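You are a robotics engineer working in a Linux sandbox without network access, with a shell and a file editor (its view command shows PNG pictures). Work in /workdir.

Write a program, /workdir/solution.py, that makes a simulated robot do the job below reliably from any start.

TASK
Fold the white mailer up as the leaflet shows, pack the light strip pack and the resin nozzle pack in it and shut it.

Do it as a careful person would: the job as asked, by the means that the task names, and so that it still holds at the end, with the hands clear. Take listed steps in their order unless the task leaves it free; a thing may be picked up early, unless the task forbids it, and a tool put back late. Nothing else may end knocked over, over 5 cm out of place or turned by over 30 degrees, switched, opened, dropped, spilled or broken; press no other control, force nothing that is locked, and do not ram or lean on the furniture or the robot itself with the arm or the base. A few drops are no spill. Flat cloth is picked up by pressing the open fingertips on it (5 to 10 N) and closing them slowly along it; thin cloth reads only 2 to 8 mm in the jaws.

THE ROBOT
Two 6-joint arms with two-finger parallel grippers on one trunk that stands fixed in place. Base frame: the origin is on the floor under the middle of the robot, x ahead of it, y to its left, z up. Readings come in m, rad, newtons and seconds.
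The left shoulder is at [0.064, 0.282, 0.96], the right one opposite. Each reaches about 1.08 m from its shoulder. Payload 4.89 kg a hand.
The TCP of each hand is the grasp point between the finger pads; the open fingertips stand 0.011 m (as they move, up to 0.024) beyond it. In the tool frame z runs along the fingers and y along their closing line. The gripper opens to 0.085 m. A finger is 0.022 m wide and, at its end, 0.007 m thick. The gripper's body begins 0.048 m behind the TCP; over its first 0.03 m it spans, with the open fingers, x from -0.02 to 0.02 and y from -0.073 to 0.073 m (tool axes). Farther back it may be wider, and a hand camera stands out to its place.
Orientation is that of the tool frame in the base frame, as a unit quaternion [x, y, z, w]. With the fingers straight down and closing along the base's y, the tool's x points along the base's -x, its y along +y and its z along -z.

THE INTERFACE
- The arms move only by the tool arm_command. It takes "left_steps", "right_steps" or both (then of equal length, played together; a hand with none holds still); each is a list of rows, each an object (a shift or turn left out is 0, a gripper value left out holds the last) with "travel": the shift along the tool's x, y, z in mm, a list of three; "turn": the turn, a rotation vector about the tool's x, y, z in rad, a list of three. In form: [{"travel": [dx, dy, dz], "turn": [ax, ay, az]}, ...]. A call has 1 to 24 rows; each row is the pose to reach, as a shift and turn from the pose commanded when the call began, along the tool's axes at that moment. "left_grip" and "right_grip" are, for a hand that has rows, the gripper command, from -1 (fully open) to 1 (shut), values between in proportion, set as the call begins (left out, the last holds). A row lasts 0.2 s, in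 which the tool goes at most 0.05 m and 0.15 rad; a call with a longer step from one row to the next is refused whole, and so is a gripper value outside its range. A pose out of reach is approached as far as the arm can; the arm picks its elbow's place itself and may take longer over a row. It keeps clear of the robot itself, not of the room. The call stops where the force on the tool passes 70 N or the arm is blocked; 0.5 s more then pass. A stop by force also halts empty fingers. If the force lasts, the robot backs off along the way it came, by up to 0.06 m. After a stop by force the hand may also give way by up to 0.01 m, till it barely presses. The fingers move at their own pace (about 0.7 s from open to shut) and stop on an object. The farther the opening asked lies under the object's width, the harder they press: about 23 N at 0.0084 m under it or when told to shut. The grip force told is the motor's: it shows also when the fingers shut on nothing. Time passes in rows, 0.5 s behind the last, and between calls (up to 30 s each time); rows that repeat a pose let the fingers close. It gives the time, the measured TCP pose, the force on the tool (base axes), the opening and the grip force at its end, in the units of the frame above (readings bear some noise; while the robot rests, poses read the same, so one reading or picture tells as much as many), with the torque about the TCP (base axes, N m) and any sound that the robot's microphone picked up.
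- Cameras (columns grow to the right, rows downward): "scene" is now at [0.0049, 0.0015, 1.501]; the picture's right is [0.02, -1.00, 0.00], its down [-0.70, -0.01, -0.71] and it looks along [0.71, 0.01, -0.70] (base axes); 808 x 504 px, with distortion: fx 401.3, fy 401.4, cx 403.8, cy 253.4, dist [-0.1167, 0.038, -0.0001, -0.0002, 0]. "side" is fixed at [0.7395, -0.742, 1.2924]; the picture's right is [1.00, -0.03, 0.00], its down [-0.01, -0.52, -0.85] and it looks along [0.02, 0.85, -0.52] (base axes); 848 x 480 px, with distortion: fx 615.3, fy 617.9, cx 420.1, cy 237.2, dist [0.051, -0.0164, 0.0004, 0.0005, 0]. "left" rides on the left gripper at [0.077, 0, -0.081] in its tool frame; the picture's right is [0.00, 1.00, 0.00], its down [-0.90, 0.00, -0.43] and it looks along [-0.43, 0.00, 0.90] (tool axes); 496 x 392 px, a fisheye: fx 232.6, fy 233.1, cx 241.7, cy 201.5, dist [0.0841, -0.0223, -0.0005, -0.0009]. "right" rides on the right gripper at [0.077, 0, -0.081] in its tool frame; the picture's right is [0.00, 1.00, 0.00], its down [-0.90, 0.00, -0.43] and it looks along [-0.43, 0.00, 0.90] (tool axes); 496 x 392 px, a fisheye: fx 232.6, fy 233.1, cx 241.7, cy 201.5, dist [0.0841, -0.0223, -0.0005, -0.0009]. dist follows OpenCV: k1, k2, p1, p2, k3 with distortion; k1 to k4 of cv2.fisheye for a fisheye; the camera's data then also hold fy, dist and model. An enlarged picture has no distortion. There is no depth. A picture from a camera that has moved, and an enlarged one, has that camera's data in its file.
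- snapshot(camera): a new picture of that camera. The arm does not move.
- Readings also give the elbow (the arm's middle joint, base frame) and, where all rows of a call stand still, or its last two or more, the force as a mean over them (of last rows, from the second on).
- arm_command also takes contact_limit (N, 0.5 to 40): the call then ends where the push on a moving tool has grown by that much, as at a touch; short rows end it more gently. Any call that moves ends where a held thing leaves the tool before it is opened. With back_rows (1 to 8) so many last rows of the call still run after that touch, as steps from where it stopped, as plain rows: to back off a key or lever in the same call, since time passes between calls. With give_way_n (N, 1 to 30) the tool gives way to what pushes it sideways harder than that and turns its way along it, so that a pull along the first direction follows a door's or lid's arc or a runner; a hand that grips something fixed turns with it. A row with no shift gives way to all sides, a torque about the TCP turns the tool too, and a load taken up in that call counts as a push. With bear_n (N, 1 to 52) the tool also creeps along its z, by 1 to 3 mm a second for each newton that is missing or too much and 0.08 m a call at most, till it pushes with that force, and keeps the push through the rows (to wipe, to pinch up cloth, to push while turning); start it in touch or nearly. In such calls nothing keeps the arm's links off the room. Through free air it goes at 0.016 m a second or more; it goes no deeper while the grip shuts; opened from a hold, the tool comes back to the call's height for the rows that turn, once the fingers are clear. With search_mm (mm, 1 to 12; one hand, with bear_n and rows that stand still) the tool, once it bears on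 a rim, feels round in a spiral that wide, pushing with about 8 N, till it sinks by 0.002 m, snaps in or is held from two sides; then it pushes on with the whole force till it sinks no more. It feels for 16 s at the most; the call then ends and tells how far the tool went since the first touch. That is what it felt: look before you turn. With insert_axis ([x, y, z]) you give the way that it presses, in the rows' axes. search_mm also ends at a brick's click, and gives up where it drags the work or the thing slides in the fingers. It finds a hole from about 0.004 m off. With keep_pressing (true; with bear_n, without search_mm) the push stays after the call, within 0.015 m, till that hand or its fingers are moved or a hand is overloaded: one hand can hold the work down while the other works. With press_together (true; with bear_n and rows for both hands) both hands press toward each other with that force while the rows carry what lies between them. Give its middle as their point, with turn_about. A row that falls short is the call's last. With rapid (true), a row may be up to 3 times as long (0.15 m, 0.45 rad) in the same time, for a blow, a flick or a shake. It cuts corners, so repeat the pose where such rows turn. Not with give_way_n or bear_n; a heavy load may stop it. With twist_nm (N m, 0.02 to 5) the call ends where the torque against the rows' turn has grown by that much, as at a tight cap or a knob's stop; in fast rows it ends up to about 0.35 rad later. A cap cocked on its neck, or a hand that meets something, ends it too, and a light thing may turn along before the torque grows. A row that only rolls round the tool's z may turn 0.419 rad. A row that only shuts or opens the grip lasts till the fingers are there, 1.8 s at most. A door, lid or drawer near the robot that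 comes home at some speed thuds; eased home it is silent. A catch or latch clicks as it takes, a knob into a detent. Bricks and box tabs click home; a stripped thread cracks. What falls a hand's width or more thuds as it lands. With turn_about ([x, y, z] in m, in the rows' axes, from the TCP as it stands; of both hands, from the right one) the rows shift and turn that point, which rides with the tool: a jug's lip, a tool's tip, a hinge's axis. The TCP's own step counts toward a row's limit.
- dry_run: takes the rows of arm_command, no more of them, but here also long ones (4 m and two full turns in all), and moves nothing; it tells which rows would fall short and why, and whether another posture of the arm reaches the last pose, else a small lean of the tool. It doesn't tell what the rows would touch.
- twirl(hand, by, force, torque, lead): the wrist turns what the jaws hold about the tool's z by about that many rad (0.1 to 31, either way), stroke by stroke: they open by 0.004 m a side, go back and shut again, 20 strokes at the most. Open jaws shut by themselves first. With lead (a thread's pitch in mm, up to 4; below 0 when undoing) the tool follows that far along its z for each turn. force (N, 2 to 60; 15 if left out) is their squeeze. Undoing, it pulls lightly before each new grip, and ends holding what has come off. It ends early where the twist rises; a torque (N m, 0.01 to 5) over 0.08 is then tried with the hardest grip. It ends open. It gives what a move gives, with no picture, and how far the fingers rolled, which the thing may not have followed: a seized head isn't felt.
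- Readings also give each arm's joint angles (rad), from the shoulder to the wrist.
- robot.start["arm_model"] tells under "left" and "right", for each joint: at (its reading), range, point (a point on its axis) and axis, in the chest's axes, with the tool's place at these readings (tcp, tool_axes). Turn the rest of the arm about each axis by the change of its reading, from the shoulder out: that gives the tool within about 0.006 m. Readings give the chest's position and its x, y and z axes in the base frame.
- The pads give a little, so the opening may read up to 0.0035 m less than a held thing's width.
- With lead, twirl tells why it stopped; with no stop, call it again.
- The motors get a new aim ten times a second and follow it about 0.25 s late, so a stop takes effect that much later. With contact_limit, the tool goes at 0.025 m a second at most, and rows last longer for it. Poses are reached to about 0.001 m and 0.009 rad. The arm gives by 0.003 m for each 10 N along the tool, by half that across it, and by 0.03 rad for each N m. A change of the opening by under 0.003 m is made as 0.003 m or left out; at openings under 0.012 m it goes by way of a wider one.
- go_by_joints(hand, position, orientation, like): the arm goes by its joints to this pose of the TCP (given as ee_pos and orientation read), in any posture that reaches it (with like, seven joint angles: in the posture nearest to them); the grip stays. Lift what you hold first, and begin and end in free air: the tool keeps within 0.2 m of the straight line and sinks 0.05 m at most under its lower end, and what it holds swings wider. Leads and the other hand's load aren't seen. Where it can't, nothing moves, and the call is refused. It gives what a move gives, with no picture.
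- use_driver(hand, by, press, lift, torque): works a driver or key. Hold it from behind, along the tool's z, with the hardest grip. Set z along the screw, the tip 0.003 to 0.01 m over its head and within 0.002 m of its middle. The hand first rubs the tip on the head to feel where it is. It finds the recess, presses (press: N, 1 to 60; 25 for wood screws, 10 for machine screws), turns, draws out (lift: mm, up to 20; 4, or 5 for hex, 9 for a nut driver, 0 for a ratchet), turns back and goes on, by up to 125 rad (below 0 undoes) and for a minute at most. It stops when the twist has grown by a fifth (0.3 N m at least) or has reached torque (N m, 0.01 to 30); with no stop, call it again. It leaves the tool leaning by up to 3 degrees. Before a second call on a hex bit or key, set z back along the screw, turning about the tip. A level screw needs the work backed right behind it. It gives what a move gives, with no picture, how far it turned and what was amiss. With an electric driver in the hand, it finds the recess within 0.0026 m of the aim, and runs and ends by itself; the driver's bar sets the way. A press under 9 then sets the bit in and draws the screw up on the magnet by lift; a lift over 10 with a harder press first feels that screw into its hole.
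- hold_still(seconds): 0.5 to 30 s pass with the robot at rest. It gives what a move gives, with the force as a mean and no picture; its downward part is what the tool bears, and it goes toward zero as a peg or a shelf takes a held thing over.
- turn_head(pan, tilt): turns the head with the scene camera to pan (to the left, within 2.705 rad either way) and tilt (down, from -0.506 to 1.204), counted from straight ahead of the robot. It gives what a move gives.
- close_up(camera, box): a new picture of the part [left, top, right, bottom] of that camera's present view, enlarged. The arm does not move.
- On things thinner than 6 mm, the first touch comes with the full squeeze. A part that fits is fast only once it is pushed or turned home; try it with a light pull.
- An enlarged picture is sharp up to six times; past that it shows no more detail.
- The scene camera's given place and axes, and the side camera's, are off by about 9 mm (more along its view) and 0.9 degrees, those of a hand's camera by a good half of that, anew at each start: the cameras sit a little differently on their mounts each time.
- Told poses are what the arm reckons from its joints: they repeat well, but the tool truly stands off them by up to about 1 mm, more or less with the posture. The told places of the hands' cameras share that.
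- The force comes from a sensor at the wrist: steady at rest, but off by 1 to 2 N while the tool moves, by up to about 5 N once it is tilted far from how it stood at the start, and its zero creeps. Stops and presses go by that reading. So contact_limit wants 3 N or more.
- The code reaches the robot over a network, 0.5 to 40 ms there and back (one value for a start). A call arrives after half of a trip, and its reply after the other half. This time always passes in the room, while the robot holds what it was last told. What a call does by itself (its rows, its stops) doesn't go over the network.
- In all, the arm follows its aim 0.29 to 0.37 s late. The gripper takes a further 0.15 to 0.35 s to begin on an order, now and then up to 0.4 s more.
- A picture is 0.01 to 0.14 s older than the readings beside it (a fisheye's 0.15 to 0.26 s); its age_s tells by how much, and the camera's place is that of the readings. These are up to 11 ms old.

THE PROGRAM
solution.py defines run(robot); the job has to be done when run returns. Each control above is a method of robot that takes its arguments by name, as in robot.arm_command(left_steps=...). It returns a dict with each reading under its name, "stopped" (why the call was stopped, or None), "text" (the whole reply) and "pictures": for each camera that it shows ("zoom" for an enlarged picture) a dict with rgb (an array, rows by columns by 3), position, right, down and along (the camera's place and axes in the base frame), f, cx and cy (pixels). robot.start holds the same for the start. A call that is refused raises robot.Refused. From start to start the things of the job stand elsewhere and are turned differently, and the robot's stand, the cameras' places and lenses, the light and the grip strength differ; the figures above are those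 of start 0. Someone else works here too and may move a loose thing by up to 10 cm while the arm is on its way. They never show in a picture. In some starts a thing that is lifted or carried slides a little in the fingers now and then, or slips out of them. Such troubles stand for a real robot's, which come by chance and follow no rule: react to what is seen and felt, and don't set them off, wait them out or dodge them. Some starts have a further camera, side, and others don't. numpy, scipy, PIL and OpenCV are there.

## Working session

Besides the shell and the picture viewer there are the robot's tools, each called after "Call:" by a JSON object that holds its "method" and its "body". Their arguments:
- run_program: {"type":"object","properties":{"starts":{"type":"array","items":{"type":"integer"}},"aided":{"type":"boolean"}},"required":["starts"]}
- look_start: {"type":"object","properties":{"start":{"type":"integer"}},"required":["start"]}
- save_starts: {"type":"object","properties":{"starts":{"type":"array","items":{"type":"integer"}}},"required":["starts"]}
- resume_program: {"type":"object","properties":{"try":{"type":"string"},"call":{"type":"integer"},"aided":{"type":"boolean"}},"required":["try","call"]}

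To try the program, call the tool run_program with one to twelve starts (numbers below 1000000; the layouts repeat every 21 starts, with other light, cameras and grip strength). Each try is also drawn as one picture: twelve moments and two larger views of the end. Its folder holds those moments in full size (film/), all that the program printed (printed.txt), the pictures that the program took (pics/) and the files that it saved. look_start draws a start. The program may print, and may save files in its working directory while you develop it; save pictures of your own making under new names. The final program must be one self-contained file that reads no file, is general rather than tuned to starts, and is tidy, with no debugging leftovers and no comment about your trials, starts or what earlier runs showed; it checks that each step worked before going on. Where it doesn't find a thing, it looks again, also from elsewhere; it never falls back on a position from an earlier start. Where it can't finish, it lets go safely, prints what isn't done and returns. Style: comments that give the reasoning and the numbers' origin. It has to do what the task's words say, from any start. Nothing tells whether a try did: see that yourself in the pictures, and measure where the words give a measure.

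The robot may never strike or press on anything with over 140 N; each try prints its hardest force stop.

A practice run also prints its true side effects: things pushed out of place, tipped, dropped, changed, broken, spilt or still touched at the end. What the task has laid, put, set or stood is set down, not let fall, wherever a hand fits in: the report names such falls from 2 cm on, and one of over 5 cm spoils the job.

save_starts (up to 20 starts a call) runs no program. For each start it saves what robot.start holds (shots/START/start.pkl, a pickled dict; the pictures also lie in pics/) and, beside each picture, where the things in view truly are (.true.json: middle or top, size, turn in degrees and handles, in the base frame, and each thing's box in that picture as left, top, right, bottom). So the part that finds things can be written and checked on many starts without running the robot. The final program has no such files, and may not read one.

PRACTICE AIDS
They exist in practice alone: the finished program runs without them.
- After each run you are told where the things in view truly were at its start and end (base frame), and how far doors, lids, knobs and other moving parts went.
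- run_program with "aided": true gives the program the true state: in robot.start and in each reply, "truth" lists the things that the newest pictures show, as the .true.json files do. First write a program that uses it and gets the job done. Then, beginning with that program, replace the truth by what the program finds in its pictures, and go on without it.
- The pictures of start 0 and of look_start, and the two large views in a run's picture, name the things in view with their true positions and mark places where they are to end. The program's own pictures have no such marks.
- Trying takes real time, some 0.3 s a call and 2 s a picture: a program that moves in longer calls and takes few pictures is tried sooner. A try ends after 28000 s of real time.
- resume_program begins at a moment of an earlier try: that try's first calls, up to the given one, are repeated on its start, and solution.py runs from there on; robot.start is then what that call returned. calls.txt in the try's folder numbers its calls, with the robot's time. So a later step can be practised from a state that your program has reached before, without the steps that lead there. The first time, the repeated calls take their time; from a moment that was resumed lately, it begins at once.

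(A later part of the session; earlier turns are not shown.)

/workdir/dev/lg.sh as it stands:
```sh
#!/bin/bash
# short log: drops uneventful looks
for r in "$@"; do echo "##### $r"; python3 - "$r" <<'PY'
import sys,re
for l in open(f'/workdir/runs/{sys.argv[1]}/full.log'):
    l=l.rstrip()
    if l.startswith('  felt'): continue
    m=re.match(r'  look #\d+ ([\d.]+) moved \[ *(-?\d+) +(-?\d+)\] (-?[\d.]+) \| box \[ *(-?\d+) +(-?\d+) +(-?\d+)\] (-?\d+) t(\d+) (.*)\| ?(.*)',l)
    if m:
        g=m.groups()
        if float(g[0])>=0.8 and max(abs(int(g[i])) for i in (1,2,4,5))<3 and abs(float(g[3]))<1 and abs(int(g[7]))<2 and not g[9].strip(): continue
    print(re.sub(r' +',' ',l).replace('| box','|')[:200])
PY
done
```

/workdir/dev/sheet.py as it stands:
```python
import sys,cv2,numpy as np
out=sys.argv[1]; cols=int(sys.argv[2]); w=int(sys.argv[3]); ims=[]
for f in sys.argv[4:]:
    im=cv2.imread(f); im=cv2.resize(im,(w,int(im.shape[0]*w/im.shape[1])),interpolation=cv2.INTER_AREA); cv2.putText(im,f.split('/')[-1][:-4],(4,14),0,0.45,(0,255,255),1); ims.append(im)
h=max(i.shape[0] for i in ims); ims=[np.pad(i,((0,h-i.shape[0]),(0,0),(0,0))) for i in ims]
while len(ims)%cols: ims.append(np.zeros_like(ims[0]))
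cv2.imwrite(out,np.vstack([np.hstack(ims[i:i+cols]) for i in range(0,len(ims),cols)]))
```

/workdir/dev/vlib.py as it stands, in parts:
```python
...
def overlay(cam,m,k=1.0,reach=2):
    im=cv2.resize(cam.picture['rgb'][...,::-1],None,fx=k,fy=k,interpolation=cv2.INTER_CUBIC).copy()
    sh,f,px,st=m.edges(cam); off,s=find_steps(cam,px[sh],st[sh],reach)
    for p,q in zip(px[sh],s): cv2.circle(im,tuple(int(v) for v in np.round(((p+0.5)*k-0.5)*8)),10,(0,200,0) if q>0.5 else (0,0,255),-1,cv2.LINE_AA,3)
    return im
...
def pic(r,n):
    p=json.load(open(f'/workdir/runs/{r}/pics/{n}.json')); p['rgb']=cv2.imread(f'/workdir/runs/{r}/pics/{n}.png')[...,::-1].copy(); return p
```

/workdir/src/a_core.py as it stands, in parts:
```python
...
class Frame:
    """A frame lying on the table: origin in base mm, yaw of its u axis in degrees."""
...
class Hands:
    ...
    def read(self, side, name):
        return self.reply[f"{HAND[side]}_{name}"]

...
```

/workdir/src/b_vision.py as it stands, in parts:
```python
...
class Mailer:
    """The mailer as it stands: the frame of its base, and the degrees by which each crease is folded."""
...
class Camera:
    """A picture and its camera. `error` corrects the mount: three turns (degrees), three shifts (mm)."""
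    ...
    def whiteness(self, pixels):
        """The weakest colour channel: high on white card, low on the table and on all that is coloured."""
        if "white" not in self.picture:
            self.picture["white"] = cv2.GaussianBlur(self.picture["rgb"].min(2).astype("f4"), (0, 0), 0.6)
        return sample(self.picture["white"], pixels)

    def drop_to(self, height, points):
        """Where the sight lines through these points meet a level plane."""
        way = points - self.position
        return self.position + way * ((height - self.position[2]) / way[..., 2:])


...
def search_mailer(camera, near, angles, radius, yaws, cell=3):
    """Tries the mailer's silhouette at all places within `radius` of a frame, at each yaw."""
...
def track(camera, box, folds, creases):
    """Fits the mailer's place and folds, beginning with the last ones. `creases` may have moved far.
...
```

Call:
{"method": "run_program", "body": {"starts": [0,1,2,4,5,6,7,8,10,11], "aided": true}}

```text
start 0: the program ran to its end; ended at 963 s after 492 calls; force stops 0; side effects: none; picture: runs/058_start0/film.png
truly, at the start (base frame, m): white mailer middle [0.756, 0.07, 0.731], turned -129.0 degrees; light strip pack middle [0.754, -0.207, 0.738], turned -160.0 degrees; white mailer inside top [0.759, 0.067, 0.733], turned -129.0 degrees; resin nozzle pack middle [0.916, -0.22, 0.738], turned -143.0 degrees; white mailer left front ear middle [0.759, 0.206, 0.731], turned to -0.0 degrees (shut 90.0, open 0.0); white mailer front wall middle [0.691, 0.122, 0.731], turned to 0.0 degrees (shut 90.0, open 0.0); white mailer right inner wall middle [0.642, -0.073, 0.731], turned to 0.0 degrees (shut 90.0, open 0.0); duster middle [0.836, 0.466, 0.746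], its own corners [[0.791, 0.57, 0.733], [0.886, 0.51, 0.733], [0.779, 0.372, 0.733], [0.861, 0.462, 0.747]], 27% lying open; white mailer left wall top middle [0.85, 0.188, 0.731], turned to 0.0 degrees (shut 90.0, open 0.0); white mailer left outer wall middle [0.83, 0.162, 0.731], turned to -0.0 degrees (shut 90.0, open 0.0); white mailer left inner wall middle [0.87, 0.213, 0.731], turned to 0.0 degrees (shut 90.0, open 0.0); white mailer right lid wing middle [0.824, -0.111, 0.731], turned to 0.0 degrees (shut 90.0, open 0.0); white mailer right back ear middle [0.753, -0.066, 0.731], turned to 0.0 degrees (shut 90.0, open 0.0); white mailer right wall top middle [0.662, -0.048, 0.731], turned to 0.0 degrees (shut 90.0, open 0.0); white mailer right outer wall middle [0.683, -0.022, 0.731], turned to -0.0 degrees (shut 90.0, open 0.0); white mailer right front ear middle [0.624, 0.036, 0.731], turned to -0.0 degrees (shut 90.0, open 0.0)
truly, at the end (base frame, m): white mailer middle [0.699, 0.048, 0.731], turned -89.0 degrees; light strip pack middle [0.7, 0.002, 0.741], turned -180.0 degrees; white mailer inside top [0.703, 0.049, 0.733], turned -89.0 degrees; resin nozzle pack middle [0.7, 0.068, 0.741], turned -179.0 degrees; water bottle middle [0.36, -0.7, 0.976], turned -180.0 degrees; blue polish bottle middle [0.67, 0.725, 0.767], turned -90.0 degrees; white paint jar middle [0.48, -0.71, 0.69], turned -105.0 degrees; duster middle [0.836, 0.466, 0.746], its own corners [[0.791, 0.57, 0.733], [0.886, 0.51, 0.733], [0.779, 0.372, 0.733], [0.861, 0.462, 0.747]], 27% lying open; white mailer left wall top middle [0.698, 0.134, 0.791], turned to 86.9 degrees (shut 90.0, open 0.0); white mailer left front ear middle [0.668, 0.133, 0.76], turned to 89.5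 degrees (shut 90.0, open 0.0); white mailer left outer wall middle [0.698, 0.137, 0.761], turned to 89.5 degrees (shut 90.0, open 0.0)
truly, parts that move: white mailer left front ear turns from 90 (shut) to 0 (open) degrees: -0 at the start, -19.2 to 153.9 on the way, 89.5 at the end; white mailer front wall turns from 90 (shut) to 0 (open) degrees: 0 at the start, 0 to 143.2 on the way, 89.4 at the end; white mailer right inner wall turns from 90 (shut) to 0 (open) degrees: 0 at the start, 0 to 109.6 on the way, 89.5 at the end; white mailer left wall top turns from 90 (shut) to 0 (open) degrees: 0 at the start, -0.3 to 88.2 on the way, 86.9 at the end; white mailer left outer wall turns from 90 (shut) to 0 (open) degrees: -0 at the start, -0 to 92.8 on the way, 89.5 at the end; white mailer left inner wall turns from 90 (shut) to 0 (open) degrees: 0 at the start, 0 to 115.6 on the way, 92.4 at the end; white mailer right lid wing turns from 90 (shut) to 0 (open) degrees: 0 at the start, 0 to 151.4 on the way, 90.2 at the end; white mailer right back ear turns from 90 (shut) to 0 (open) degrees: 0 at the start, -17.5 to 148 on the way, 89.5 at the end
share light strip pack 0.0
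share resin nozzle pack 0.0
share light strip pack 0.1
share resin nozzle pack 0.0
share light strip pack 0.1
share resin nozzle pack 0.107
lid 214.361 207.01265
share light strip pack 0.0
share resin nozzle pack 0.0
The mailer is folded, packed and shut.

start 1: the program ran to its end; ended at 878 s after 432 calls; force stops 0; side effects: none; picture: runs/058_start1/film.png
truly, at the start (base frame, m): white mailer middle [0.734, -0.133, 0.731], turned -78.0 degrees; light strip pack middle [0.812, -0.469, 0.738], turned 142.0 degrees; white mailer inside top [0.738, -0.132, 0.733], turned -78.0 degrees; resin nozzle pack middle [0.942, -0.374, 0.738], turned -49.0 degrees; white mailer right front ear middle [0.677, -0.256, 0.731], turned to -0.0 degrees (shut 90.0, open 0.0); white mailer right inner wall middle [0.773, -0.312, 0.731], turned to 0.0 degrees (shut 90.0, open 0.0); white mailer right wall top middle [0.766, -0.28, 0.731], turned to 0.0 degrees (shut 90.0, open 0.0); white mailer right outer wall middle [0.759, -0.248, 0.731], turned to -0.0 degrees (shut 90.0, open 0.0); white mailer left inner wall middle [0.696, 0.046, 0.731], turned to 0.0 degrees (shut 90.0, open 0.0); white mailer left front ear middle [0.631, -0.044, 0.731], turned to -0.0 degrees (shut 90.0, open 0.0); white mailer left wall top middle [0.703, 0.015, 0.731], turned to 0.0 degrees (shut 90.0, open 0.0); white mailer front wall middle [0.653, -0.15, 0.731], turned to -0.0 degrees (shut 90.0, open 0.0); white mailer left outer wall middle [0.709, -0.018, 0.731], turned to -0.0 degrees (shut 90.0, open 0.0); white mailer right back ear middle [0.838, -0.222, 0.731], turned to 0.0 degrees (shut 90.0, open 0.0); white mailer left back ear middle [0.792, -0.009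, 0.731], turned to 0.0 degrees (shut 90.0, open 0.0)
truly, at the end (base frame, m): white mailer middle [0.711, -0.021, 0.731], turned -89.0 degrees; light strip pack middle [0.714, -0.066, 0.741], turned -179.0 degrees; white mailer inside top [0.715, -0.021, 0.733], turned -89.0 degrees; resin nozzle pack middle [0.711, -0.001, 0.741], turned 2.0 degrees; blue polish bottle middle [0.72, 0.575, 0.767], turned -90.0 degrees; water bottle middle [0.41, -0.85, 0.976], turned -180.0 degrees
truly, parts that move: white mailer right front ear turns from 90 (shut) to 0 (open) degrees: -0 at the start, -22.8 to 147.7 on the way, 89.5 at the end; white mailer right inner wall turns from 90 (shut) to 0 (open) degrees: 0 at the start, 0 to 109.1 on the way, 89.1 at the end; white mailer right wall top turns from 90 (shut) to 0 (open) degrees: 0 at the start, -0.1 to 99.5 on the way, 90.2 at the end; white mailer right outer wall turns from 90 (shut) to 0 (open) degrees: -0 at the start, -0 to 90.4 on the way, 89.5 at the end; white mailer left inner wall turns from 90 (shut) to 0 (open) degrees: 0 at the start, 0 to 112.2 on the way, 93.6 at the end; white mailer left front ear turns from 90 (shut) to 0 (open) degrees: -0 at the start, -22.8 to 146.8 on the way, 89.5 at the end; white mailer left wall top turns from 90 (shut) to 0 (open) degrees: 0 at the start, -0.2 to 87 on the way, 85.7 at the end; white mailer front wall turns from 90 (shut) to 0 (open) degrees: -0 at the start, -0 to 144.5 on the way, 89.4 at the end
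share light strip pack 0.0
share resin nozzle pack 0.0
share light strip pack 0.098
share resin nozzle pack 0.0
share light strip pack 0.098
share resin nozzle pack 0.108
lid 195.16113 189.09369
share light strip pack 0.0
share resin nozzle pack 0.0
The mailer is folded, packed and shut.

start 2: the program ran to its end; ended at 863 s after 435 calls; force stops 0; side effects: none; picture: runs/058_start2/film.png
truly, at the start (base frame, m): white mailer middle [0.776, -0.029, 0.731], turned -122.0 degrees; light strip pack middle [0.639, -0.374, 0.738], turned -86.0 degrees; white mailer inside top [0.779, -0.031, 0.733], turned -122.0 degrees; resin nozzle pack middle [0.87, -0.323, 0.738], turned 178.0 degrees; white mailer left front ear middle [0.764, 0.107, 0.731], turned to -0.0 degrees (shut 90.0, open 0.0); white mailer front wall middle [0.705, 0.015, 0.731], turned to 0.0 degrees (shut 90.0, open 0.0); white mailer right inner wall middle [0.679, -0.184, 0.731], turned to 0.0 degrees (shut 90.0, open 0.0); white mailer left outer wall middle [0.839, 0.071, 0.731], turned to -0.0 degrees (shut 90.0, open 0.0); white mailer left wall top middle [0.856, 0.099, 0.731], turned to 0.0 degrees (shut 90.0, open 0.0); white mailer right wall top middle [0.696, -0.157, 0.731], turned to 0.0 degrees (shut 90.0, open 0.0); white mailer left inner wall middle [0.873, 0.127, 0.731], turned to 0.0 degrees (shut 90.0, open 0.0); white mailer right front ear middle [0.649, -0.077, 0.731], turned to -0.0 degrees (shut 90.0, open 0.0); white mailer right outer wall middle [0.714, -0.129, 0.731], turned to -0.0 degrees (shut 90.0, open 0.0); white mailer left back ear middle [0.903, 0.02, 0.731], turned to 0.0 degrees (shut 90.0, open 0.0); white mailer right back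 ear middle [0.788, -0.164, 0.731], turned to 0.0 degrees (shut 90.0, open 0.0); white mailer back wall middle [0.847, -0.073, 0.731], turned to -0.0 degrees (shut 90.0, open 0.0)
truly, at the end (base frame, m): white mailer middle [0.705, -0.003, 0.731], turned -88.0 degrees; light strip pack middle [0.705, -0.048, 0.741], turned -178.0 degrees; white mailer inside top [0.709, -0.003, 0.733], turned -88.0 degrees; resin nozzle pack middle [0.703, 0.017, 0.741], turned -177.0 degrees; water bottle middle [0.36, -0.75, 0.976], turned -180.0 degrees; blue polish bottle middle [0.67, 0.675, 0.767], turned -90.0 degrees; duster middle [0.836, 0.416, 0.746], its own corners [[0.791, 0.52, 0.733], [0.886, 0.46, 0.733], [0.779, 0.322, 0.733], [0.861, 0.412, 0.747]], 27% lying open
truly, parts that move: white mailer left front ear turns from 90 (shut) to 0 (open) degrees: -0 at the start, -20.8 to 148.5 on the way, 89.5 at the end; white mailer front wall turns from 90 (shut) to 0 (open) degrees: 0 at the start, 0 to 143.8 on the way, 89.4 at the end; white mailer right inner wall turns from 90 (shut) to 0 (open) degrees: 0 at the start, 0 to 108.7 on the way, 88.9 at the end; white mailer left outer wall turns from 90 (shut) to 0 (open) degrees: -0 at the start, -0 to 92.4 on the way, 89.5 at the end; white mailer left wall top turns from 90 (shut) to 0 (open) degrees: 0 at the start, -0.2 to 88.8 on the way, 87.3 at the end; white mailer right wall top turns from 90 (shut) to 0 (open) degrees: 0 at the start, -0.2 to 99.5 on the way, 90.4 at the end; white mailer left inner wall turns from 90 (shut) to 0 (open) degrees: 0 at the start, 0 to 120.8 on the way, 92 at the end; white mailer right front ear turns from 90 (shut) to 0 (open) degrees: -0 at the start, -20.8 to 143.6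 on the way, 89.5 at the end
share light strip pack 0.0
share resin nozzle pack 0.0
share light strip pack 0.092
share resin nozzle pack 0.0
share light strip pack 0.092
share resin nozzle pack 0.104
lid 185.5925 180.4729
share light strip pack 0.0
share resin nozzle pack 0.0
The mailer is folded, packed and shut.

start 4: the program ran to its end; ended at 72 s after 54 calls; force stops 0; side effects: none; picture: runs/058_start4/film.png
truly, at the start (base frame, m): white mailer middle [0.755, -0.038, 0.731], turned -114.0 degrees; light strip pack middle [0.83, -0.29, 0.738], turned -50.0 degrees; white mailer inside top [0.759, -0.039, 0.733], turned -114.0 degrees; resin nozzle pack middle [0.96, -0.273, 0.738], turned 54.0 degrees; white mailer left front ear middle [0.726, 0.095, 0.731], turned to -0.0 degrees (shut 90.0, open 0.0); white mailer front wall middle [0.68, -0.003, 0.731], turned to 0.0 degrees (shut 90.0, open 0.0); white mailer left outer wall middle [0.804, 0.07, 0.731], turned to -0.0 degrees (shut 90.0, open 0.0); white mailer left wall top middle [0.818, 0.1, 0.731], turned to 0.0 degrees (shut 90.0, open 0.0); white mailer right front ear middle [0.635, -0.103, 0.731], turned to -0.0 degrees (shut 90.0, open 0.0); white mailer left inner wall middle [0.831, 0.129, 0.731], turned to 0.0 degrees (shut 90.0, open 0.0); water bottle middle [0.36, -0.7, 0.976], turned 180.0 degrees; white mailer right outer wall middle [0.706, -0.145, 0.731], turned to -0.0 degrees (shut 90.0, open 0.0); white mailer left back ear middle [0.875, 0.027, 0.731], turned to 0.0 degrees (shut 90.0, open 0.0); white mailer back wall middle [0.831, -0.072, 0.731], turned to -0.0 degrees (shut 90.0, open 0.0); white mailer right wall top middle [0.693, -0.175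, 0.731], turned to 0.0 degrees (shut 90.0, open 0.0); white mailer right inner wall middle [0.679, -0.204, 0.731], turned to 0.0 degrees (shut 90.0, open 0.0)
truly, at the end (base frame, m): white mailer middle [0.755, -0.038, 0.731], turned -114.0 degrees; light strip pack middle [0.83, -0.29, 0.738], turned -50.0 degrees; white mailer inside top [0.759, -0.039, 0.733], turned -114.0 degrees; resin nozzle pack middle [0.96, -0.273, 0.738], turned 54.0 degrees; water bottle middle [0.36, -0.7, 0.976], turned 180.0 degrees; blue polish bottle middle [0.67, 0.725, 0.767], turned -90.0 degrees; white paint jar cap middle [0.48, -0.71, 0.707], turned -105.0 degrees; white paint jar middle [0.48, -0.71, 0.69], turned -105.0 degrees; duster middle [0.836, 0.465, 0.746], its own corners [[0.791, 0.57, 0.733], [0.886, 0.509, 0.733], [0.779, 0.371, 0.733], [0.861, 0.462, 0.747]], 27% lying open; rinsing glass middle [0.36, -0.84, 0.938], turned 180.0 degrees; blue paint jar cap middle [0.38, -0.73, 0.707], turned -105.0 degrees; white mailer right inner wall middle [0.679, -0.204, 0.731], turned to 0.0 degrees (shut 90.0, open 0.0); white mailer right wall top middle [0.693, -0.175, 0.731], turned to 0.0 degrees (shut 90.0, open 0.0); yellow paint jar cap middle [0.28, -0.71, 0.707], turned -105.0 degrees
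truly, parts that move: white mailer left front ear turns from 90 (shut) to 0 (open) degrees: -0 at the start, -0 to -0 on the way, -0 at the end; white mailer front wall turns from 90 (shut) to 0 (open) degrees: 0 at the start, 0 to 0 on the way, 0 at the end; white mailer left outer wall turns from 90 (shut) to 0 (open) degrees: -0 at the start, -0 to -0 on the way, -0 at the end; white mailer left wall top turns from 90 (shut) to 0 (open) degrees: 0 at the start, 0 to 0 on the way, 0 at the end; white mailer right front ear turns from 90 (shut) to 0 (open) degrees: -0 at the start, -0 to -0 on the way, -0 at the end; white mailer left inner wall turns from 90 (shut) to 0 (open) degrees: 0 at the start, 0 to 0 on the way, 0 at the end; white mailer right outer wall turns from 90 (shut) to 0 (open) degrees: -0 at the start, -0 to -0 on the way, -0 at the end; white mailer left back ear turns from 90 (shut) to 0 (open) degrees: 0 at the start, 0 to 0 on the way, 0 at the end
While trying to lay the blank at the table's edge: the mailer has been moved.
While trying to lay the blank at the table's edge: the mailer has been moved.
While trying to lay the blank at the table's edge: the mailer has been moved.

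start 5: the program ran to its end; ended at 29 s after 36 calls; force stops 0; side effects: none; picture: runs/058_start5/film.png
truly, at the start (base frame, m): white mailer middle [0.755, 0.022, 0.731], turned -100.0 degrees; light strip pack middle [0.656, -0.266, 0.738], turned 21.0 degrees; white mailer inside top [0.759, 0.021, 0.733], turned -100.0 degrees; resin nozzle pack middle [0.849, -0.305, 0.738], turned -70.0 degrees; white mailer left front ear middle [0.694, 0.144, 0.731], turned to -0.0 degrees (shut 90.0, open 0.0); white mailer front wall middle [0.673, 0.037, 0.731], turned to 0.0 degrees (shut 90.0, open 0.0); white mailer left outer wall middle [0.776, 0.138, 0.731], turned to -0.0 degrees (shut 90.0, open 0.0); white mailer left wall top middle [0.782, 0.17, 0.731], turned to 0.0 degrees (shut 90.0, open 0.0); white mailer left inner wall middle [0.788, 0.202, 0.731], turned to 0.0 degrees (shut 90.0, open 0.0); white mailer right front ear middle [0.654, -0.07, 0.731], turned to -0.0 degrees (shut 90.0, open 0.0); water bottle cap middle [0.36, -0.7, 1.051], turned 180.0 degrees; white mailer left back ear middle [0.855, 0.114, 0.731], turned to 0.0 degrees (shut 90.0, open 0.0); water bottle middle [0.36, -0.7, 0.976], turned -180.0 degrees; white mailer back wall middle [0.837, 0.007, 0.731], turned to -0.0 degrees (shut 90.0, open 0.0); white mailer right outer wall middle [0.733, -0.094, 0.731], turned to -0.0 degrees (shut 90.0, open 0.0); white mailer right wall top middle [0.728, -0.126, 0.731], turned to 0.0 degrees (shut 90.0, open 0.0)
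truly, at the end (base frame, m): white mailer middle [0.755, 0.022, 0.731], turned -100.0 degrees; light strip pack middle [0.656, -0.266, 0.738], turned 21.0 degrees; white mailer inside top [0.759, 0.021, 0.733], turned -100.0 degrees; resin nozzle pack middle [0.849, -0.305, 0.738], turned -70.0 degrees; water bottle middle [0.36, -0.7, 0.976], turned -180.0 degrees; blue polish bottle middle [0.67, 0.725, 0.767], turned -90.0 degrees; duster middle [0.836, 0.466, 0.746], its own corners [[0.791, 0.57, 0.733], [0.886, 0.51, 0.733], [0.779, 0.372, 0.733], [0.861, 0.462, 0.747]], 27% lying open; rinsing glass middle [0.36, -0.84, 0.938], turned -180.0 degrees
truly, parts that move: white mailer left front ear turns from 90 (shut) to 0 (open) degrees: -0 at the start, -0 to -0 on the way, -0 at the end; white mailer front wall turns from 90 (shut) to 0 (open) degrees: 0 at the start, 0 to 0 on the way, 0 at the end; white mailer left outer wall turns from 90 (shut) to 0 (open) degrees: -0 at the start, -0 to -0 on the way, -0 at the end; white mailer left wall top turns from 90 (shut) to 0 (open) degrees: 0 at the start, 0 to 0 on the way, 0 at the end; white mailer left inner wall turns from 90 (shut) to 0 (open) degrees: 0 at the start, 0 to 0 on the way, 0 at the end; white mailer right front ear turns from 90 (shut) to 0 (open) degrees: -0 at the start, -0 to -0 on the way, -0 at the end; white mailer left back ear turns from 90 (shut) to 0 (open) degrees: 0 at the start, 0 to 0 on the way, 0 at the end; white mailer back wall turns from 90 (shut) to 0 (open) degrees: -0 at the start, -0 to -0 on the way, -0 at the end
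While trying to lay the blank at the table's edge: the flat mailer is not to be seen.
While trying to lay the blank at the table's edge: the flat mailer is not to be seen.
While trying to lay the blank at the table's edge: the flat mailer is not to be seen.

start 6: the program ran to its end; ended at 30 s after 32 calls; force stops 0; side effects: none; picture: runs/058_start6/film.png
truly, at the start (base frame, m): white mailer middle [0.749, -0.057, 0.731], turned -85.0 degrees; light strip pack middle [0.735, -0.316, 0.738], turned -42.0 degrees; white mailer inside top [0.753, -0.056, 0.733], turned -85.0 degrees; resin nozzle pack middle [0.893, -0.248, 0.738], turned -79.0 degrees; white mailer left front ear middle [0.657, 0.044, 0.731], turned to -0.0 degrees (shut 90.0, open 0.0); white mailer left wall top middle [0.735, 0.094, 0.731], turned to 0.0 degrees (shut 90.0, open 0.0); white mailer left outer wall middle [0.738, 0.061, 0.731], turned to -0.0 degrees (shut 90.0, open 0.0); white mailer left inner wall middle [0.731, 0.126, 0.731], turned to 0.0 degrees (shut 90.0, open 0.0); white mailer front wall middle [0.666, -0.064, 0.731], turned to 0.0 degrees (shut 90.0, open 0.0); white mailer left back ear middle [0.82, 0.059, 0.731], turned to 0.0 degrees (shut 90.0, open 0.0); white mailer back wall middle [0.832, -0.049, 0.731], turned to -0.0 degrees (shut 90.0, open 0.0); white mailer right front ear middle [0.677, -0.173, 0.731], turned to -0.0 degrees (shut 90.0, open 0.0); white mailer left lid wing middle [0.905, 0.057, 0.731], turned to 0.0 degrees (shut 90.0, open 0.0); water bottle cap middle [0.36, -0.7, 1.051], turned 180.0 degrees; white mailer right outer wall middle [0.76, -0.174, 0.731], turned to -0.0 degrees (shut 90.0, open 0.0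); water bottle middle [0.36, -0.7, 0.976], turned -180.0 degrees
truly, at the end (base frame, m): white mailer middle [0.749, -0.057, 0.731], turned -85.0 degrees; light strip pack middle [0.735, -0.316, 0.738], turned -42.0 degrees; white mailer inside top [0.753, -0.056, 0.733], turned -85.0 degrees; resin nozzle pack middle [0.893, -0.248, 0.738], turned -79.0 degrees; water bottle middle [0.36, -0.7, 0.976], turned -180.0 degrees; blue polish bottle middle [0.67, 0.725, 0.767], turned -90.0 degrees; white paint jar middle [0.48, -0.71, 0.69], turned -105.0 degrees; duster middle [0.836, 0.466, 0.746], its own corners [[0.791, 0.57, 0.733], [0.886, 0.51, 0.733], [0.779, 0.372, 0.733], [0.861, 0.462, 0.747]], 27% lying open; white mailer right inner wall middle [0.766, -0.239, 0.731], turned to 0.0 degrees (shut 90.0, open 0.0); white mailer right front ear middle [0.677, -0.173, 0.731], turned to -0.0 degrees (shut 90.0, open 0.0); white mailer right wall top middle [0.763, -0.207, 0.731], turned to 0.0 degrees (shut 90.0, open 0.0)
truly, parts that move: white mailer left front ear turns from 90 (shut) to 0 (open) degrees: -0 at the start, -0 to -0 on the way, -0 at the end; white mailer left wall top turns from 90 (shut) to 0 (open) degrees: 0 at the start, 0 to 0 on the way, 0 at the end; white mailer left outer wall turns from 90 (shut) to 0 (open) degrees: -0 at the start, -0 to -0 on the way, -0 at the end; white mailer left inner wall turns from 90 (shut) to 0 (open) degrees: 0 at the start, 0 to 0 on the way, 0 at the end; white mailer front wall turns from 90 (shut) to 0 (open) degrees: 0 at the start, 0 to 0 on the way, 0 at the end; white mailer left back ear turns from 90 (shut) to 0 (open) degrees: 0 at the start, 0 to 0 on the way, 0 at the end; white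 mailer back wall turns from 90 (shut) to 0 (open) degrees: -0 at the start, -0 to -0 on the way, -0 at the end; white mailer right front ear turns from 90 (shut) to 0 (open) degrees: -0 at the start, -0 to -0 on the way, -0 at the end
While trying to lay the blank at the table's edge: there is no free place for the light strip pack.
While trying to lay the blank at the table's edge: there is no free place for the light strip pack.
While trying to lay the blank at the table's edge: there is no free place for the light strip pack.

start 7: the program ran to its end; ended at 952 s after 476 calls; force stops 0; side effects: none; picture: runs/058_start7/film.png
truly, at the start (base frame, m): white mailer middle [0.8, -0.012, 0.731], turned 42.0 degrees; light strip pack middle [0.811, -0.276, 0.738], turned 71.0 degrees; white mailer inside top [0.798, -0.009, 0.733], turned 42.0 degrees; resin nozzle pack middle [0.986, -0.298, 0.738], turned 64.0 degrees; white mailer tuck flap middle [0.637, 0.169, 0.731], turned to -0.0 degrees (shut 90.0, open 0.0); white mailer left lid wing middle [0.616, 0.045, 0.731], turned to 0.0 degrees (shut 90.0, open 0.0); white mailer lid middle [0.689, 0.111, 0.731], turned to -0.0 degrees (shut 90.0, open 0.0); white mailer left back ear middle [0.665, -0.024, 0.731], turned to 0.0 degrees (shut 90.0, open 0.0); white mailer left inner wall middle [0.664, -0.135, 0.731], turned to 0.0 degrees (shut 90.0, open 0.0); white mailer back wall middle [0.744, 0.05, 0.731], turned to -0.0 degrees (shut 90.0, open 0.0); white mailer right lid wing middle [0.762, 0.177, 0.731], turned to 0.0 degrees (shut 90.0, open 0.0); white mailer left wall top middle [0.688, -0.113, 0.731], turned to 0.0 degrees (shut 90.0, open 0.0); white mailer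 left front ear middle [0.775, -0.146, 0.731], turned to -0.0 degrees (shut 90.0, open 0.0); white mailer left outer wall middle [0.713, -0.091, 0.731], turned to -0.0 degrees (shut 90.0, open 0.0); white mailer right back ear middle [0.826, 0.122, 0.731], turned to 0.0 degrees (shut 90.0, open 0.0); white paint jar cap middle [0.48, -0.71, 0.707], turned -105.0 degrees
truly, at the end (base frame, m): white mailer middle [0.701, 0.048, 0.731], turned -87.0 degrees; light strip pack middle [0.705, 0.003, 0.741], turned 2.0 degrees; white mailer inside top [0.705, 0.048, 0.733], turned -87.0 degrees; resin nozzle pack middle [0.699, 0.068, 0.741], turned 4.0 degrees; water bottle middle [0.36, -0.7, 0.976], turned -180.0 degrees; blue polish bottle middle [0.67, 0.725, 0.767], turned -90.0 degrees; white paint jar middle [0.48, -0.71, 0.69], turned -105.0 degrees; duster middle [0.836, 0.466, 0.746], its own corners [[0.791, 0.57, 0.733], [0.886, 0.51, 0.733], [0.779, 0.372, 0.733], [0.861, 0.462, 0.747]], 27% lying open; white mailer left wall top middle [0.697, 0.133, 0.791], turned to 87.6 degrees (shut 90.0, open 0.0); white mailer left front ear middle [0.667, 0.131, 0.76], turned to 89.5 degrees (shut 90.0, open 0.0); white mailer left outer wall middle [0.697, 0.136, 0.761], turned to 89.5 degrees (shut 90.0, open 0.0)
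truly, parts that move: white mailer tuck flap turns from 90 (shut) to 0 (open) degrees: -0 at the start, -0 to 121.9 on the way, 88 at the end; white mailer left lid wing turns from 90 (shut) to 0 (open) degrees: 0 at the start, 0 to 146.4 on the way, 89 at the end; white mailer lid turns from 90 (shut) to 0 (open) degrees: -0 at the start, -25.1 to 91.5 on the way, 91.5 at the end; white mailer left back ear turns from 90 (shut) to 0 (open) degrees: 0 at the start, -19.3 to 143.6 on the way, 89.5 at the end; white mailer left inner wall turns from 90 (shut) to 0 (open) degrees: 0 at the start, 0 to 118.7 on the way, 91.7 at the end; white mailer back wall turns from 90 (shut) to 0 (open) degrees: -0 at the start, -0 to 144.6 on the way, 91 at the end; white mailer right lid wing turns from 90 (shut) to 0 (open) degrees: 0 at the start, 0 to 154.5 on the way, 92.2 at the end; white mailer left wall top turns from 90 (shut) to 0 (open) degrees: 0 at the start, -0.2 to 89.1 on the way, 87.6 at the end
share light strip pack 0.0
share resin nozzle pack 0.0
While trying to pack the light strip pack: the fingers find no room beside the light strip pack.
share light strip pack 0.0
share resin nozzle pack 0.0
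share light strip pack 0.099
share resin nozzle pack 0.0
share light strip pack 0.099
share resin nozzle pack 0.107
lid 194.34006 190.05655
share light strip pack 0.0
share resin nozzle pack 0.0
The mailer is folded, packed and shut.

start 8: the program ran to its end; ended at 942 s after 471 calls; force stops 0; side effects: none; picture: runs/058_start8/film.png
truly, at the start (base frame, m): white mailer middle [0.821, 0.107, 0.732], turned 67.0 degrees; light strip pack middle [0.869, -0.229, 0.738], turned 62.0 degrees; white mailer inside top [0.817, 0.109, 0.734], turned 67.0 degrees; resin nozzle pack middle [0.707, -0.334, 0.738], turned -102.0 degrees; white mailer lid middle [0.668, 0.172, 0.733], turned to 0.0 degrees (shut 90.0, open 0.0); white mailer tuck flap middle [0.596, 0.202, 0.733], turned to -0.0 degrees (shut 90.0, open 0.0); white mailer left lid wing middle [0.629, 0.081, 0.732], turned to -0.0 degrees (shut 90.0, open 0.0); white mailer right lid wing middle [0.706, 0.263, 0.733], turned to 0.0 degrees (shut 90.0, open 0.0); white mailer back wall middle [0.743, 0.14, 0.733], turned to 0.0 degrees (shut 90.0, open 0.0); white mailer left back ear middle [0.703, 0.039, 0.732], turned to 0.0 degrees (shut 90.0, open 0.0); white mailer right back ear middle [0.787, 0.239, 0.733], turned to -0.0 degrees (shut 90.0, open 0.0); white mailer left outer wall middle [0.775, -0.001, 0.732], turned to 0.2 degrees (shut 90.0, open 0.0); white mailer right outer wall middle [0.866, 0.216, 0.733], turned to 0.0 degrees (shut 90.0, open 0.0); white mailer left wall top middle [0.762, -0.032, 0.732], turned to 0.0 degrees (shut 90.0, open 0.0); white mailer right wall top middle [0.879, 0.246, 0.733], turned to 0.0 degrees (shut 90.0, open 0.0); white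 mailer left inner wall middle [0.749, -0.061, 0.732], turned to 0.0 degrees (shut 90.0, open 0.0)
truly, at the end (base frame, m): white mailer middle [0.705, 0.05, 0.731], turned -89.0 degrees; light strip pack middle [0.706, 0.004, 0.741], turned 1.0 degrees; white mailer inside top [0.709, 0.05, 0.733], turned -89.0 degrees; resin nozzle pack middle [0.704, 0.07, 0.741], turned -179.0 degrees; water bottle middle [0.36, -0.7, 0.976], turned 180.0 degrees; blue polish bottle middle [0.67, 0.725, 0.767], turned -90.0 degrees; white paint jar middle [0.48, -0.71, 0.69], turned -105.0 degrees; duster middle [0.836, 0.465, 0.746], its own corners [[0.791, 0.57, 0.733], [0.886, 0.509, 0.733], [0.779, 0.371, 0.733], [0.861, 0.462, 0.747]], 27% lying open; white mailer left wall top middle [0.704, 0.135, 0.791], turned to 87.8 degrees (shut 90.0, open 0.0); white mailer left front ear middle [0.673, 0.135, 0.76], turned to 89.5 degrees (shut 90.0, open 0.0); white mailer left outer wall middle [0.704, 0.139, 0.761], turned to 89.5 degrees (shut 90.0, open 0.0)
truly, parts that move: white mailer lid turns from 90 (shut) to 0 (open) degrees: 0 at the start, -24.1 to 91.3 on the way, 91.3 at the end; white mailer tuck flap turns from 90 (shut) to 0 (open) degrees: -0 at the start, -0 to 116.5 on the way, 88.3 at the end; white mailer left lid wing turns from 90 (shut) to 0 (open) degrees: -0 at the start, -0 to 152.3 on the way, 90.9 at the end; white mailer right lid wing turns from 90 (shut) to 0 (open) degrees: 0 at the start, 0 to 152.8 on the way, 91.2 at the end; white mailer back wall turns from 90 (shut) to 0 (open) degrees: 0 at the start, 0 to 143.6 on the way, 90.9 at the end; white mailer left back ear turns from 90 (shut) to 0 (open) degrees: 0 at the start, -16.7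 to 144.6 on the way, 89.5 at the end; white mailer right back ear turns from 90 (shut) to 0 (open) degrees: -0 at the start, -16.7 to 146 on the way, 89.5 at the end; white mailer left outer wall turns from 90 (shut) to 0 (open) degrees: 0.2 at the start, 0 to 92.3 on the way, 89.5 at the end
share light strip pack 0.0
share resin nozzle pack 0.0
share light strip pack 0.103
share resin nozzle pack 0.0
share light strip pack 0.104
share resin nozzle pack 0.098
lid 254.44904 250.1792
share light strip pack 0.0
share resin nozzle pack 0.0
The mailer is folded, packed and shut.

start 10: the program ran to its end; ended at 74 s after 54 calls; force stops 0; side effects: none; picture: runs/058_start10/film.png
truly, at the start (base frame, m): white mailer middle [0.736, 0.091, 0.731], turned -92.0 degrees; light strip pack middle [0.675, -0.221, 0.738], turned 55.0 degrees; white mailer inside top [0.74, 0.091, 0.733], turned -92.0 degrees; resin nozzle pack middle [0.89, -0.333, 0.738], turned 32.0 degrees; water bottle cap middle [0.36, -0.7, 1.051], turned 180.0 degrees; water bottle middle [0.36, -0.7, 0.976], turned 180.0 degrees; rinsing glass middle [0.36, -0.84, 0.938], turned 180.0 degrees; white mailer left front ear middle [0.658, 0.203, 0.731], turned to -0.0 degrees (shut 90.0, open 0.0); white mailer front wall middle [0.653, 0.094, 0.731], turned to -0.0 degrees (shut 90.0, open 0.0); white mailer left outer wall middle [0.741, 0.209, 0.732], turned to 1.1 degrees (shut 90.0, open 0.0); white mailer left wall top middle [0.742, 0.242, 0.733], turned to 0.0 degrees (shut 90.0, open 0.0); white mailer left inner wall middle [0.743, 0.274, 0.733], turned to 0.0 degrees (shut 90.0, open 0.0); white mailer left back ear middle [0.822, 0.196, 0.731], turned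 to 0.0 degrees (shut 90.0, open 0.0); white mailer right front ear middle [0.65, -0.015, 0.732], turned to 0.0 degrees (shut 90.0, open 0.0); white mailer back wall middle [0.82, 0.088, 0.731], turned to -0.0 degrees (shut 90.0, open 0.0); paint drawer middle [0.32, -0.757, 0.698], slid to 0.0 (shut 0.0, open 0.33)
truly, at the end (base frame, m): white mailer middle [0.736, 0.091, 0.731], turned -92.0 degrees; light strip pack middle [0.675, -0.221, 0.738], turned 55.0 degrees; white mailer inside top [0.74, 0.091, 0.733], turned -92.0 degrees; resin nozzle pack middle [0.89, -0.333, 0.738], turned 32.0 degrees; water bottle middle [0.36, -0.7, 0.976], turned 180.0 degrees; blue polish bottle middle [0.67, 0.725, 0.767], turned -90.0 degrees; white paint jar middle [0.48, -0.71, 0.69], turned -105.0 degrees; duster middle [0.836, 0.465, 0.746], its own corners [[0.791, 0.57, 0.733], [0.886, 0.509, 0.733], [0.779, 0.371, 0.733], [0.861, 0.462, 0.747]], 27% lying open; white mailer left inner wall middle [0.743, 0.274, 0.733], turned to 0.0 degrees (shut 90.0, open 0.0); white mailer left front ear middle [0.658, 0.203, 0.731], turned to -0.0 degrees (shut 90.0, open 0.0); white mailer left wall top middle [0.742, 0.242, 0.733], turned to 0.0 degrees (shut 90.0, open 0.0); white mailer left outer wall middle [0.741, 0.209, 0.732], turned to 1.1 degrees (shut 90.0, open 0.0)
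truly, parts that move: white mailer left front ear turns from 90 (shut) to 0 (open) degrees: -0 at the start, -0 to -0 on the way, -0 at the end; white mailer front wall turns from 90 (shut) to 0 (open) degrees: -0 at the start, -0 to -0 on the way, -0 at the end; white mailer left outer wall turns from 90 (shut) to 0 (open) degrees: 1.1 at the start, 1.1 to 1.1 on the way, 1.1 at the end; white mailer left wall top turns from 90 (shut) to 0 (open) degrees: 0 at the start, 0 to 0 on the way, 0 at the end; white mailer left inner wall turns from 90 (shut) to 0 (open) degrees: 0 at the start, 0 to 0 on the way, 0 at the end; white mailer left back ear turns from 90 (shut) to 0 (open) degrees: 0 at the start, 0 to 0 on the way, 0 at the end; white mailer right front ear turns from 90 (shut) to 0 (open) degrees: 0 at the start, 0 to 0 on the way, 0 at the end; white mailer back wall turns from 90 (shut) to 0 (open) degrees: -0 at the start, -0 to -0 on the way, -0 at the end
While trying to lay the blank at the table's edge: the mailer has been moved.
While trying to lay the blank at the table's edge: the mailer has been moved.
While trying to lay the blank at the table's edge: the mailer has been moved.

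start 11: the program ran to its end; ended at 968 s after 489 calls; force stops 0; side effects: none; picture: runs/058_start11/film.png
truly, at the start (base frame, m): white mailer middle [0.86, 0.031, 0.731], turned 114.0 degrees; light strip pack middle [0.78, -0.272, 0.738], turned 107.0 degrees; white mailer inside top [0.856, 0.03, 0.733], turned 114.0 degrees; resin nozzle pack middle [0.993, -0.312, 0.738], turned 27.0 degrees; white mailer right inner wall middle [0.784, 0.198, 0.731], turned to 0.0 degrees (shut 90.0, open 0.0); white mailer right wall top middle [0.797, 0.169, 0.731], turned to 0.0 degrees (shut 90.0, open 0.0); white mailer right back ear middle [0.74, 0.096, 0.731], turned to 0.0 degrees (shut 90.0, open 0.0); white mailer right outer wall middle [0.811, 0.139, 0.731], turned to -0.0 degrees (shut 90.0, open 0.0); white mailer right lid wing middle [0.668, 0.052, 0.731], turned to 0.0 degrees (shut 90.0, open 0.0); white mailer right front ear middle [0.89, 0.164, 0.731], turned to -0.0 degrees (shut 90.0, open 0.0); white mailer back wall middle [0.784, -0.003, 0.731], turned to -0.0 degrees (shut 90.0, open 0.0); white mailer lid middle [0.709, -0.037, 0.731], turned to -0.0 degrees (shut 90.0, open 0.0); white mailer left lid wing middle [0.749, -0.127, 0.731], turned to 0.0 degrees (shut 90.0, open 0.0); white mailer tuck flap middle [0.638, -0.07, 0.731], turned to -0.0 degrees (shut 90.0, open 0.0); white mailer front wall middle [0.935, 0.066, 0.731], turned to 0.0 degrees (shut 90.0, open 0.0); white mailer left back ear middle [0.83, -0.102, 0.731], turned to 0.0 degrees (shut 90.0, open 0.0)
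truly, at the end (base frame, m): white mailer middle [0.758, 0.049, 0.731], turned -90.0 degrees; light strip pack middle [0.758, 0.004, 0.741], turned 180.0 degrees; white mailer inside top [0.762, 0.049, 0.733], turned -90.0 degrees; resin nozzle pack middle [0.76, 0.068, 0.741], turned 0.0 degrees; water bottle middle [0.46, -0.7, 0.976], turned 180.0 degrees; white paint jar middle [0.58, -0.71, 0.69], turned -105.0 degrees; blue polish bottle middle [0.77, 0.725, 0.767], turned -90.0 degrees; paint drawer middle [0.42, -0.757, 0.698], slid to 0.0 (shut 0.0, open 0.33)
truly, parts that move: white mailer right inner wall turns from 90 (shut) to 0 (open) degrees: 0 at the start, 0 to 109.5 on the way, 88.8 at the end; white mailer right wall top turns from 90 (shut) to 0 (open) degrees: 0 at the start, -0.2 to 99.5 on the way, 90.5 at the end; white mailer right back ear turns from 90 (shut) to 0 (open) degrees: 0 at the start, -14.3 to 145.7 on the way, 89.5 at the end; white mailer right outer wall turns from 90 (shut) to 0 (open) degrees: -0 at the start, -0 to 90.4 on the way, 89.5 at the end; white mailer right lid wing turns from 90 (shut) to 0 (open) degrees: 0 at the start, 0 to 151.8 on the way, 90.6 at the end; white mailer right front ear turns from 90 (shut) to 0 (open) degrees: -0 at the start, -17.1 to 147.8 on the way, 89.5 at the end; white mailer back wall turns from 90 (shut) to 0 (open) degrees: -0 at the start, -0 to 143 on the way, 91.1 at the end; white mailer lid turns from 90 (shut) to 0 (open) degrees: -0 at the start, -25.1 to 91.4 on the way, 91.4 at the end
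share light strip pack 0.0
share resin nozzle pack 0.0
share light strip pack 0.096
share resin nozzle pack 0.0
share light strip pack 0.096
share resin nozzle pack 0.107
lid 201.46898 195.13577
share light strip pack 0.0
share resin nozzle pack 0.0
The mailer is folded, packed and shut.
```

```bash
cd /workdir
for s in 4 5 6 10; do dev/lg.sh 058_start$s | head -6; done; grep -B6 -A8 TROUBLE runs/058_start7/full.log | cut -c1-170; grep -h END runs/058_*/full.log
```

```text
##### 058_start4
== lay the blank at the table's edge #0 t=0 real 0
 look #15 0.91 moved [3 0] 0.2 | [ 10 -14 1] 1 t0 |
TROUBLE the mailer has been moved ['lay_out:1088', 'calibrate:815']
 trouble: #16 t=22 [510 -18 249] F [-1 0 0] w85 box [ 10 -14 1] 1 t0
== lay the blank at the table's edge #20 t=28 real 28
##### 058_start5
== lay the blank at the table's edge #0 t=0 real 0
TROUBLE the flat mailer is not to be seen ['lay_out:1087', 'find_blank:794']
 trouble: #10 t=2 [ 259 -410 249] F [0 1 0] w85 box [-98 15 1] -37 t0
== lay the blank at the table's edge #14 t=13 real 17
TROUBLE the flat mailer is not to be seen ['lay_out:1087', 'find_blank:794']
##### 058_start6
== lay the blank at the table's edge #0 t=0 real 0
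 look #15 0.91 moved [0 0] 0.0 | [ -4 -10 1] 1 t0 |
 calibrated [748.6 -56.3 729.4 275.6] [-0.1, 0.26, -0.08, 4.73, -5.88, 7.93, -0.2, -0.38, -0.98, 2.31, 4.38, 6.93] ['0.93', '0.95', '0.98', '0.99'] box [1 0 2] -1 t0
TROUBLE there is no free place for the light strip pack ['lay_out:1090', 'to_edge:1069', 'bring_to:923', 'clear_packs:1036']
 trouble: #20 t=22 [ 411 -250 250] F [ 1 -1 0] w85 box [1 0 2] -1 t0
##### 058_start10
== lay the blank at the table's edge #0 t=0 real 0
 look #15 0.85 moved [3 0] 0.0 | [ 0 -13 1] 0 t0 |
TROUBLE the mailer has been moved ['lay_out:1088', 'calibrate:815']
 trouble: #16 t=22 [ 589 -184 249] F [0 0 0] w85 box [ 0 -13 1] 0 t0
== lay the blank at the table's edge #20 t=28 real 27
  look #306 0.90 moved [-1 -1] 0.8 | box [0 2 3] -1 t0 Rtop=91 Rin=88 Rbe=90 Rfe=90 | front:88/nan back:90/nan Rout:89/90
== pack the light strip pack #306 t=625 real 969 
  look #307 0.91 moved [0 0] 0.0 | box [0 2 3] -1 t0  | 
  look #310 0.86 moved [0 0] -0.0 | box [0 2 3] -1 t0  | 
  look #317 0.90 moved [-4  0] 1.4 | box [2 1 3] -1 t0  | 
  light strip pack #323 true [327. 112.  10.] -2 t0 ['0.7 [328.1 113. ] -1']
TROUBLE the fingers find no room beside the light strip pack ['pack_in:1341', 'pick:989']
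  trouble: #326 t=657 [328 117  21] F [-1 -1  2] w66 box [2 1 3] -1 t0 
== pack the light strip pack #330 t=666 real 1009 
  look #331 0.90 moved [0 0] 0.0 | box [2 1 3] -1 t0  | 
  light strip pack #337 true [383.  79.  10.] -4 t0 ['0.5 [383.8  79.6] -4']
  grip 47.9 5.5: #341 t=677 [385  83   9] F [-1  0  1] w48 box [2 1 3] -1 t0 
  light strip pack #345 true [178. -13.  35.] -1 t0 ['0.5 [177.9 -12.1] 0']
  look #346 0.90 moved [0 0] 0.0 | box [2 1 3] -1 t0  | 
  light strip pack #353 true [21. -0. 13.] -0 t0 ['3.9 [20.6  9.3] 1']
END #492 real 1499
END #432 real 1346
END #54 real 70
END #489 real 1573
END #435 real 1312
END #54 real 72
END #36 real 41
END #32 real 37
END #476 real 1477
END #471 real 1533
```

```bash
cd /workdir && ls runs/058_start5/pics | head -8; ls runs/058_start4/pics | head -12; python3 dev/sheet.py /tmp/a.png 2 700 runs/058_start5/pics/002_zoom.png runs/058_start4/pics/003_zoom.png runs/058_start10/pics/003_zoom.png runs/058_start6/pics/001_scene.png
```

```text
000_left.json
000_left.png
000_right.json
000_right.png
000_scene.json
000_scene.png
000_side.json
000_side.png
000_left.json
000_left.png
000_right.json
000_right.png
000_scene.json
000_scene.png
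000_side.json
000_side.png
002_scene.json
002_scene.png
003_zoom.json
003_zoom.png[ WARN:0@0.006] global loadsave.cpp:275 findDecoder imread_('runs/058_start5/pics/002_zoom.png'): can't open/read file: check file path/integrity
Traceback (most recent call last):
  File "/workdir/dev/sheet.py", line 4, in <module>
    im=cv2.imread(f); im=cv2.resize(im,(w,int(im.shape[0]*w/im.shape[1])),interpolation=cv2.INTER_AREA); cv2.putText(im,f.split('/')[-1][:-4],(4,14),0,0.45,(0,255,255),1); ims.append(im)
                                              ^^^^^^^^
AttributeError: 'NoneType' object has no attribute 'shape'
```

```bash
cd /workdir && ls runs/058_start5/pics | grep png | head -12 | tr '\n' ' '; cat > /tmp/v3.py <<'EOF'
exec(open('/workdir/dev/vlib.py').read())
ims=[]
for r in ('058_start4','058_start10','058_start5'):
    P=sorted(glob.glob(f'runs/{r}/pics/*.png'))
    sc=[p for p in P if 'scene' in p][1]; zs=[p for p in P if 'zoom' in p][:3]
    cam=Camera(pic(r,sc.split('/')[-1][:-4]),np.zeros(6))
    centre = cam.drop_to(730, cam.position + cam.axes[:, 2])
    box = search_mailer(cam, Frame(centre, 0), {}, 350, range(0, 360, 5))
    print(r,box.origin,box.yaw)
    z=Camera(pic(r,zs[0].split('/')[-1][:-4]),np.zeros(6))
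    z.whiteness(np.zeros((1,1,2)))
    ims.append(overlay(z,Mailer(box,{}),0.65))
    b=box
    for i in range(4):
        sh,b,f=track(z,b,{},[]); print('  ',round(sh,2),b.origin,round(b.yaw,2))
        if i==0: ims.append(overlay(z,Mailer(b,{}),0.65))
cv2.imwrite('/tmp/a.png',np.vstack([np.hstack(ims[0::2]),np.hstack(ims[1::2])]))
EOF
python3 /tmp/v3.py
```

```text
000_left.png 000_right.png 000_scene.png 000_side.png 002_scene.png 003_zoom.png 005_scene.png 006_zoom.png 008_scene.png 009_zoom.png 010_zoom.png 016_scene.png 058_start4 [776.82 -33.64 730.  ] 245
   0.71 [772.54 -32.35 730.  ] 244.77
   0.71 [772.54 -32.34 730.  ] 244.77
   0.71 [772.54 -32.35 730.  ] 244.77
   0.71 [772.54 -32.34 730.  ] 244.77
058_start10 [756.1   97.46 730.  ] 265
   0.59 [748.88  93.69 730.  ] 267.5
   0.59 [748.87  93.69 730.  ] 267.5
   0.59 [748.87  93.69 730.  ] 267.5
   0.59 [748.87  93.69 730.  ] 267.5
058_start5 [789.85  11.73 730.  ] 260
   0.3 [788.74  13.44 730.  ] 258.84
   0.3 [788.74  13.44 730.  ] 258.84
   0.3 [788.74  13.44 730.  ] 258.84
   0.3 [788.74  13.44 730.  ] 258.84
```

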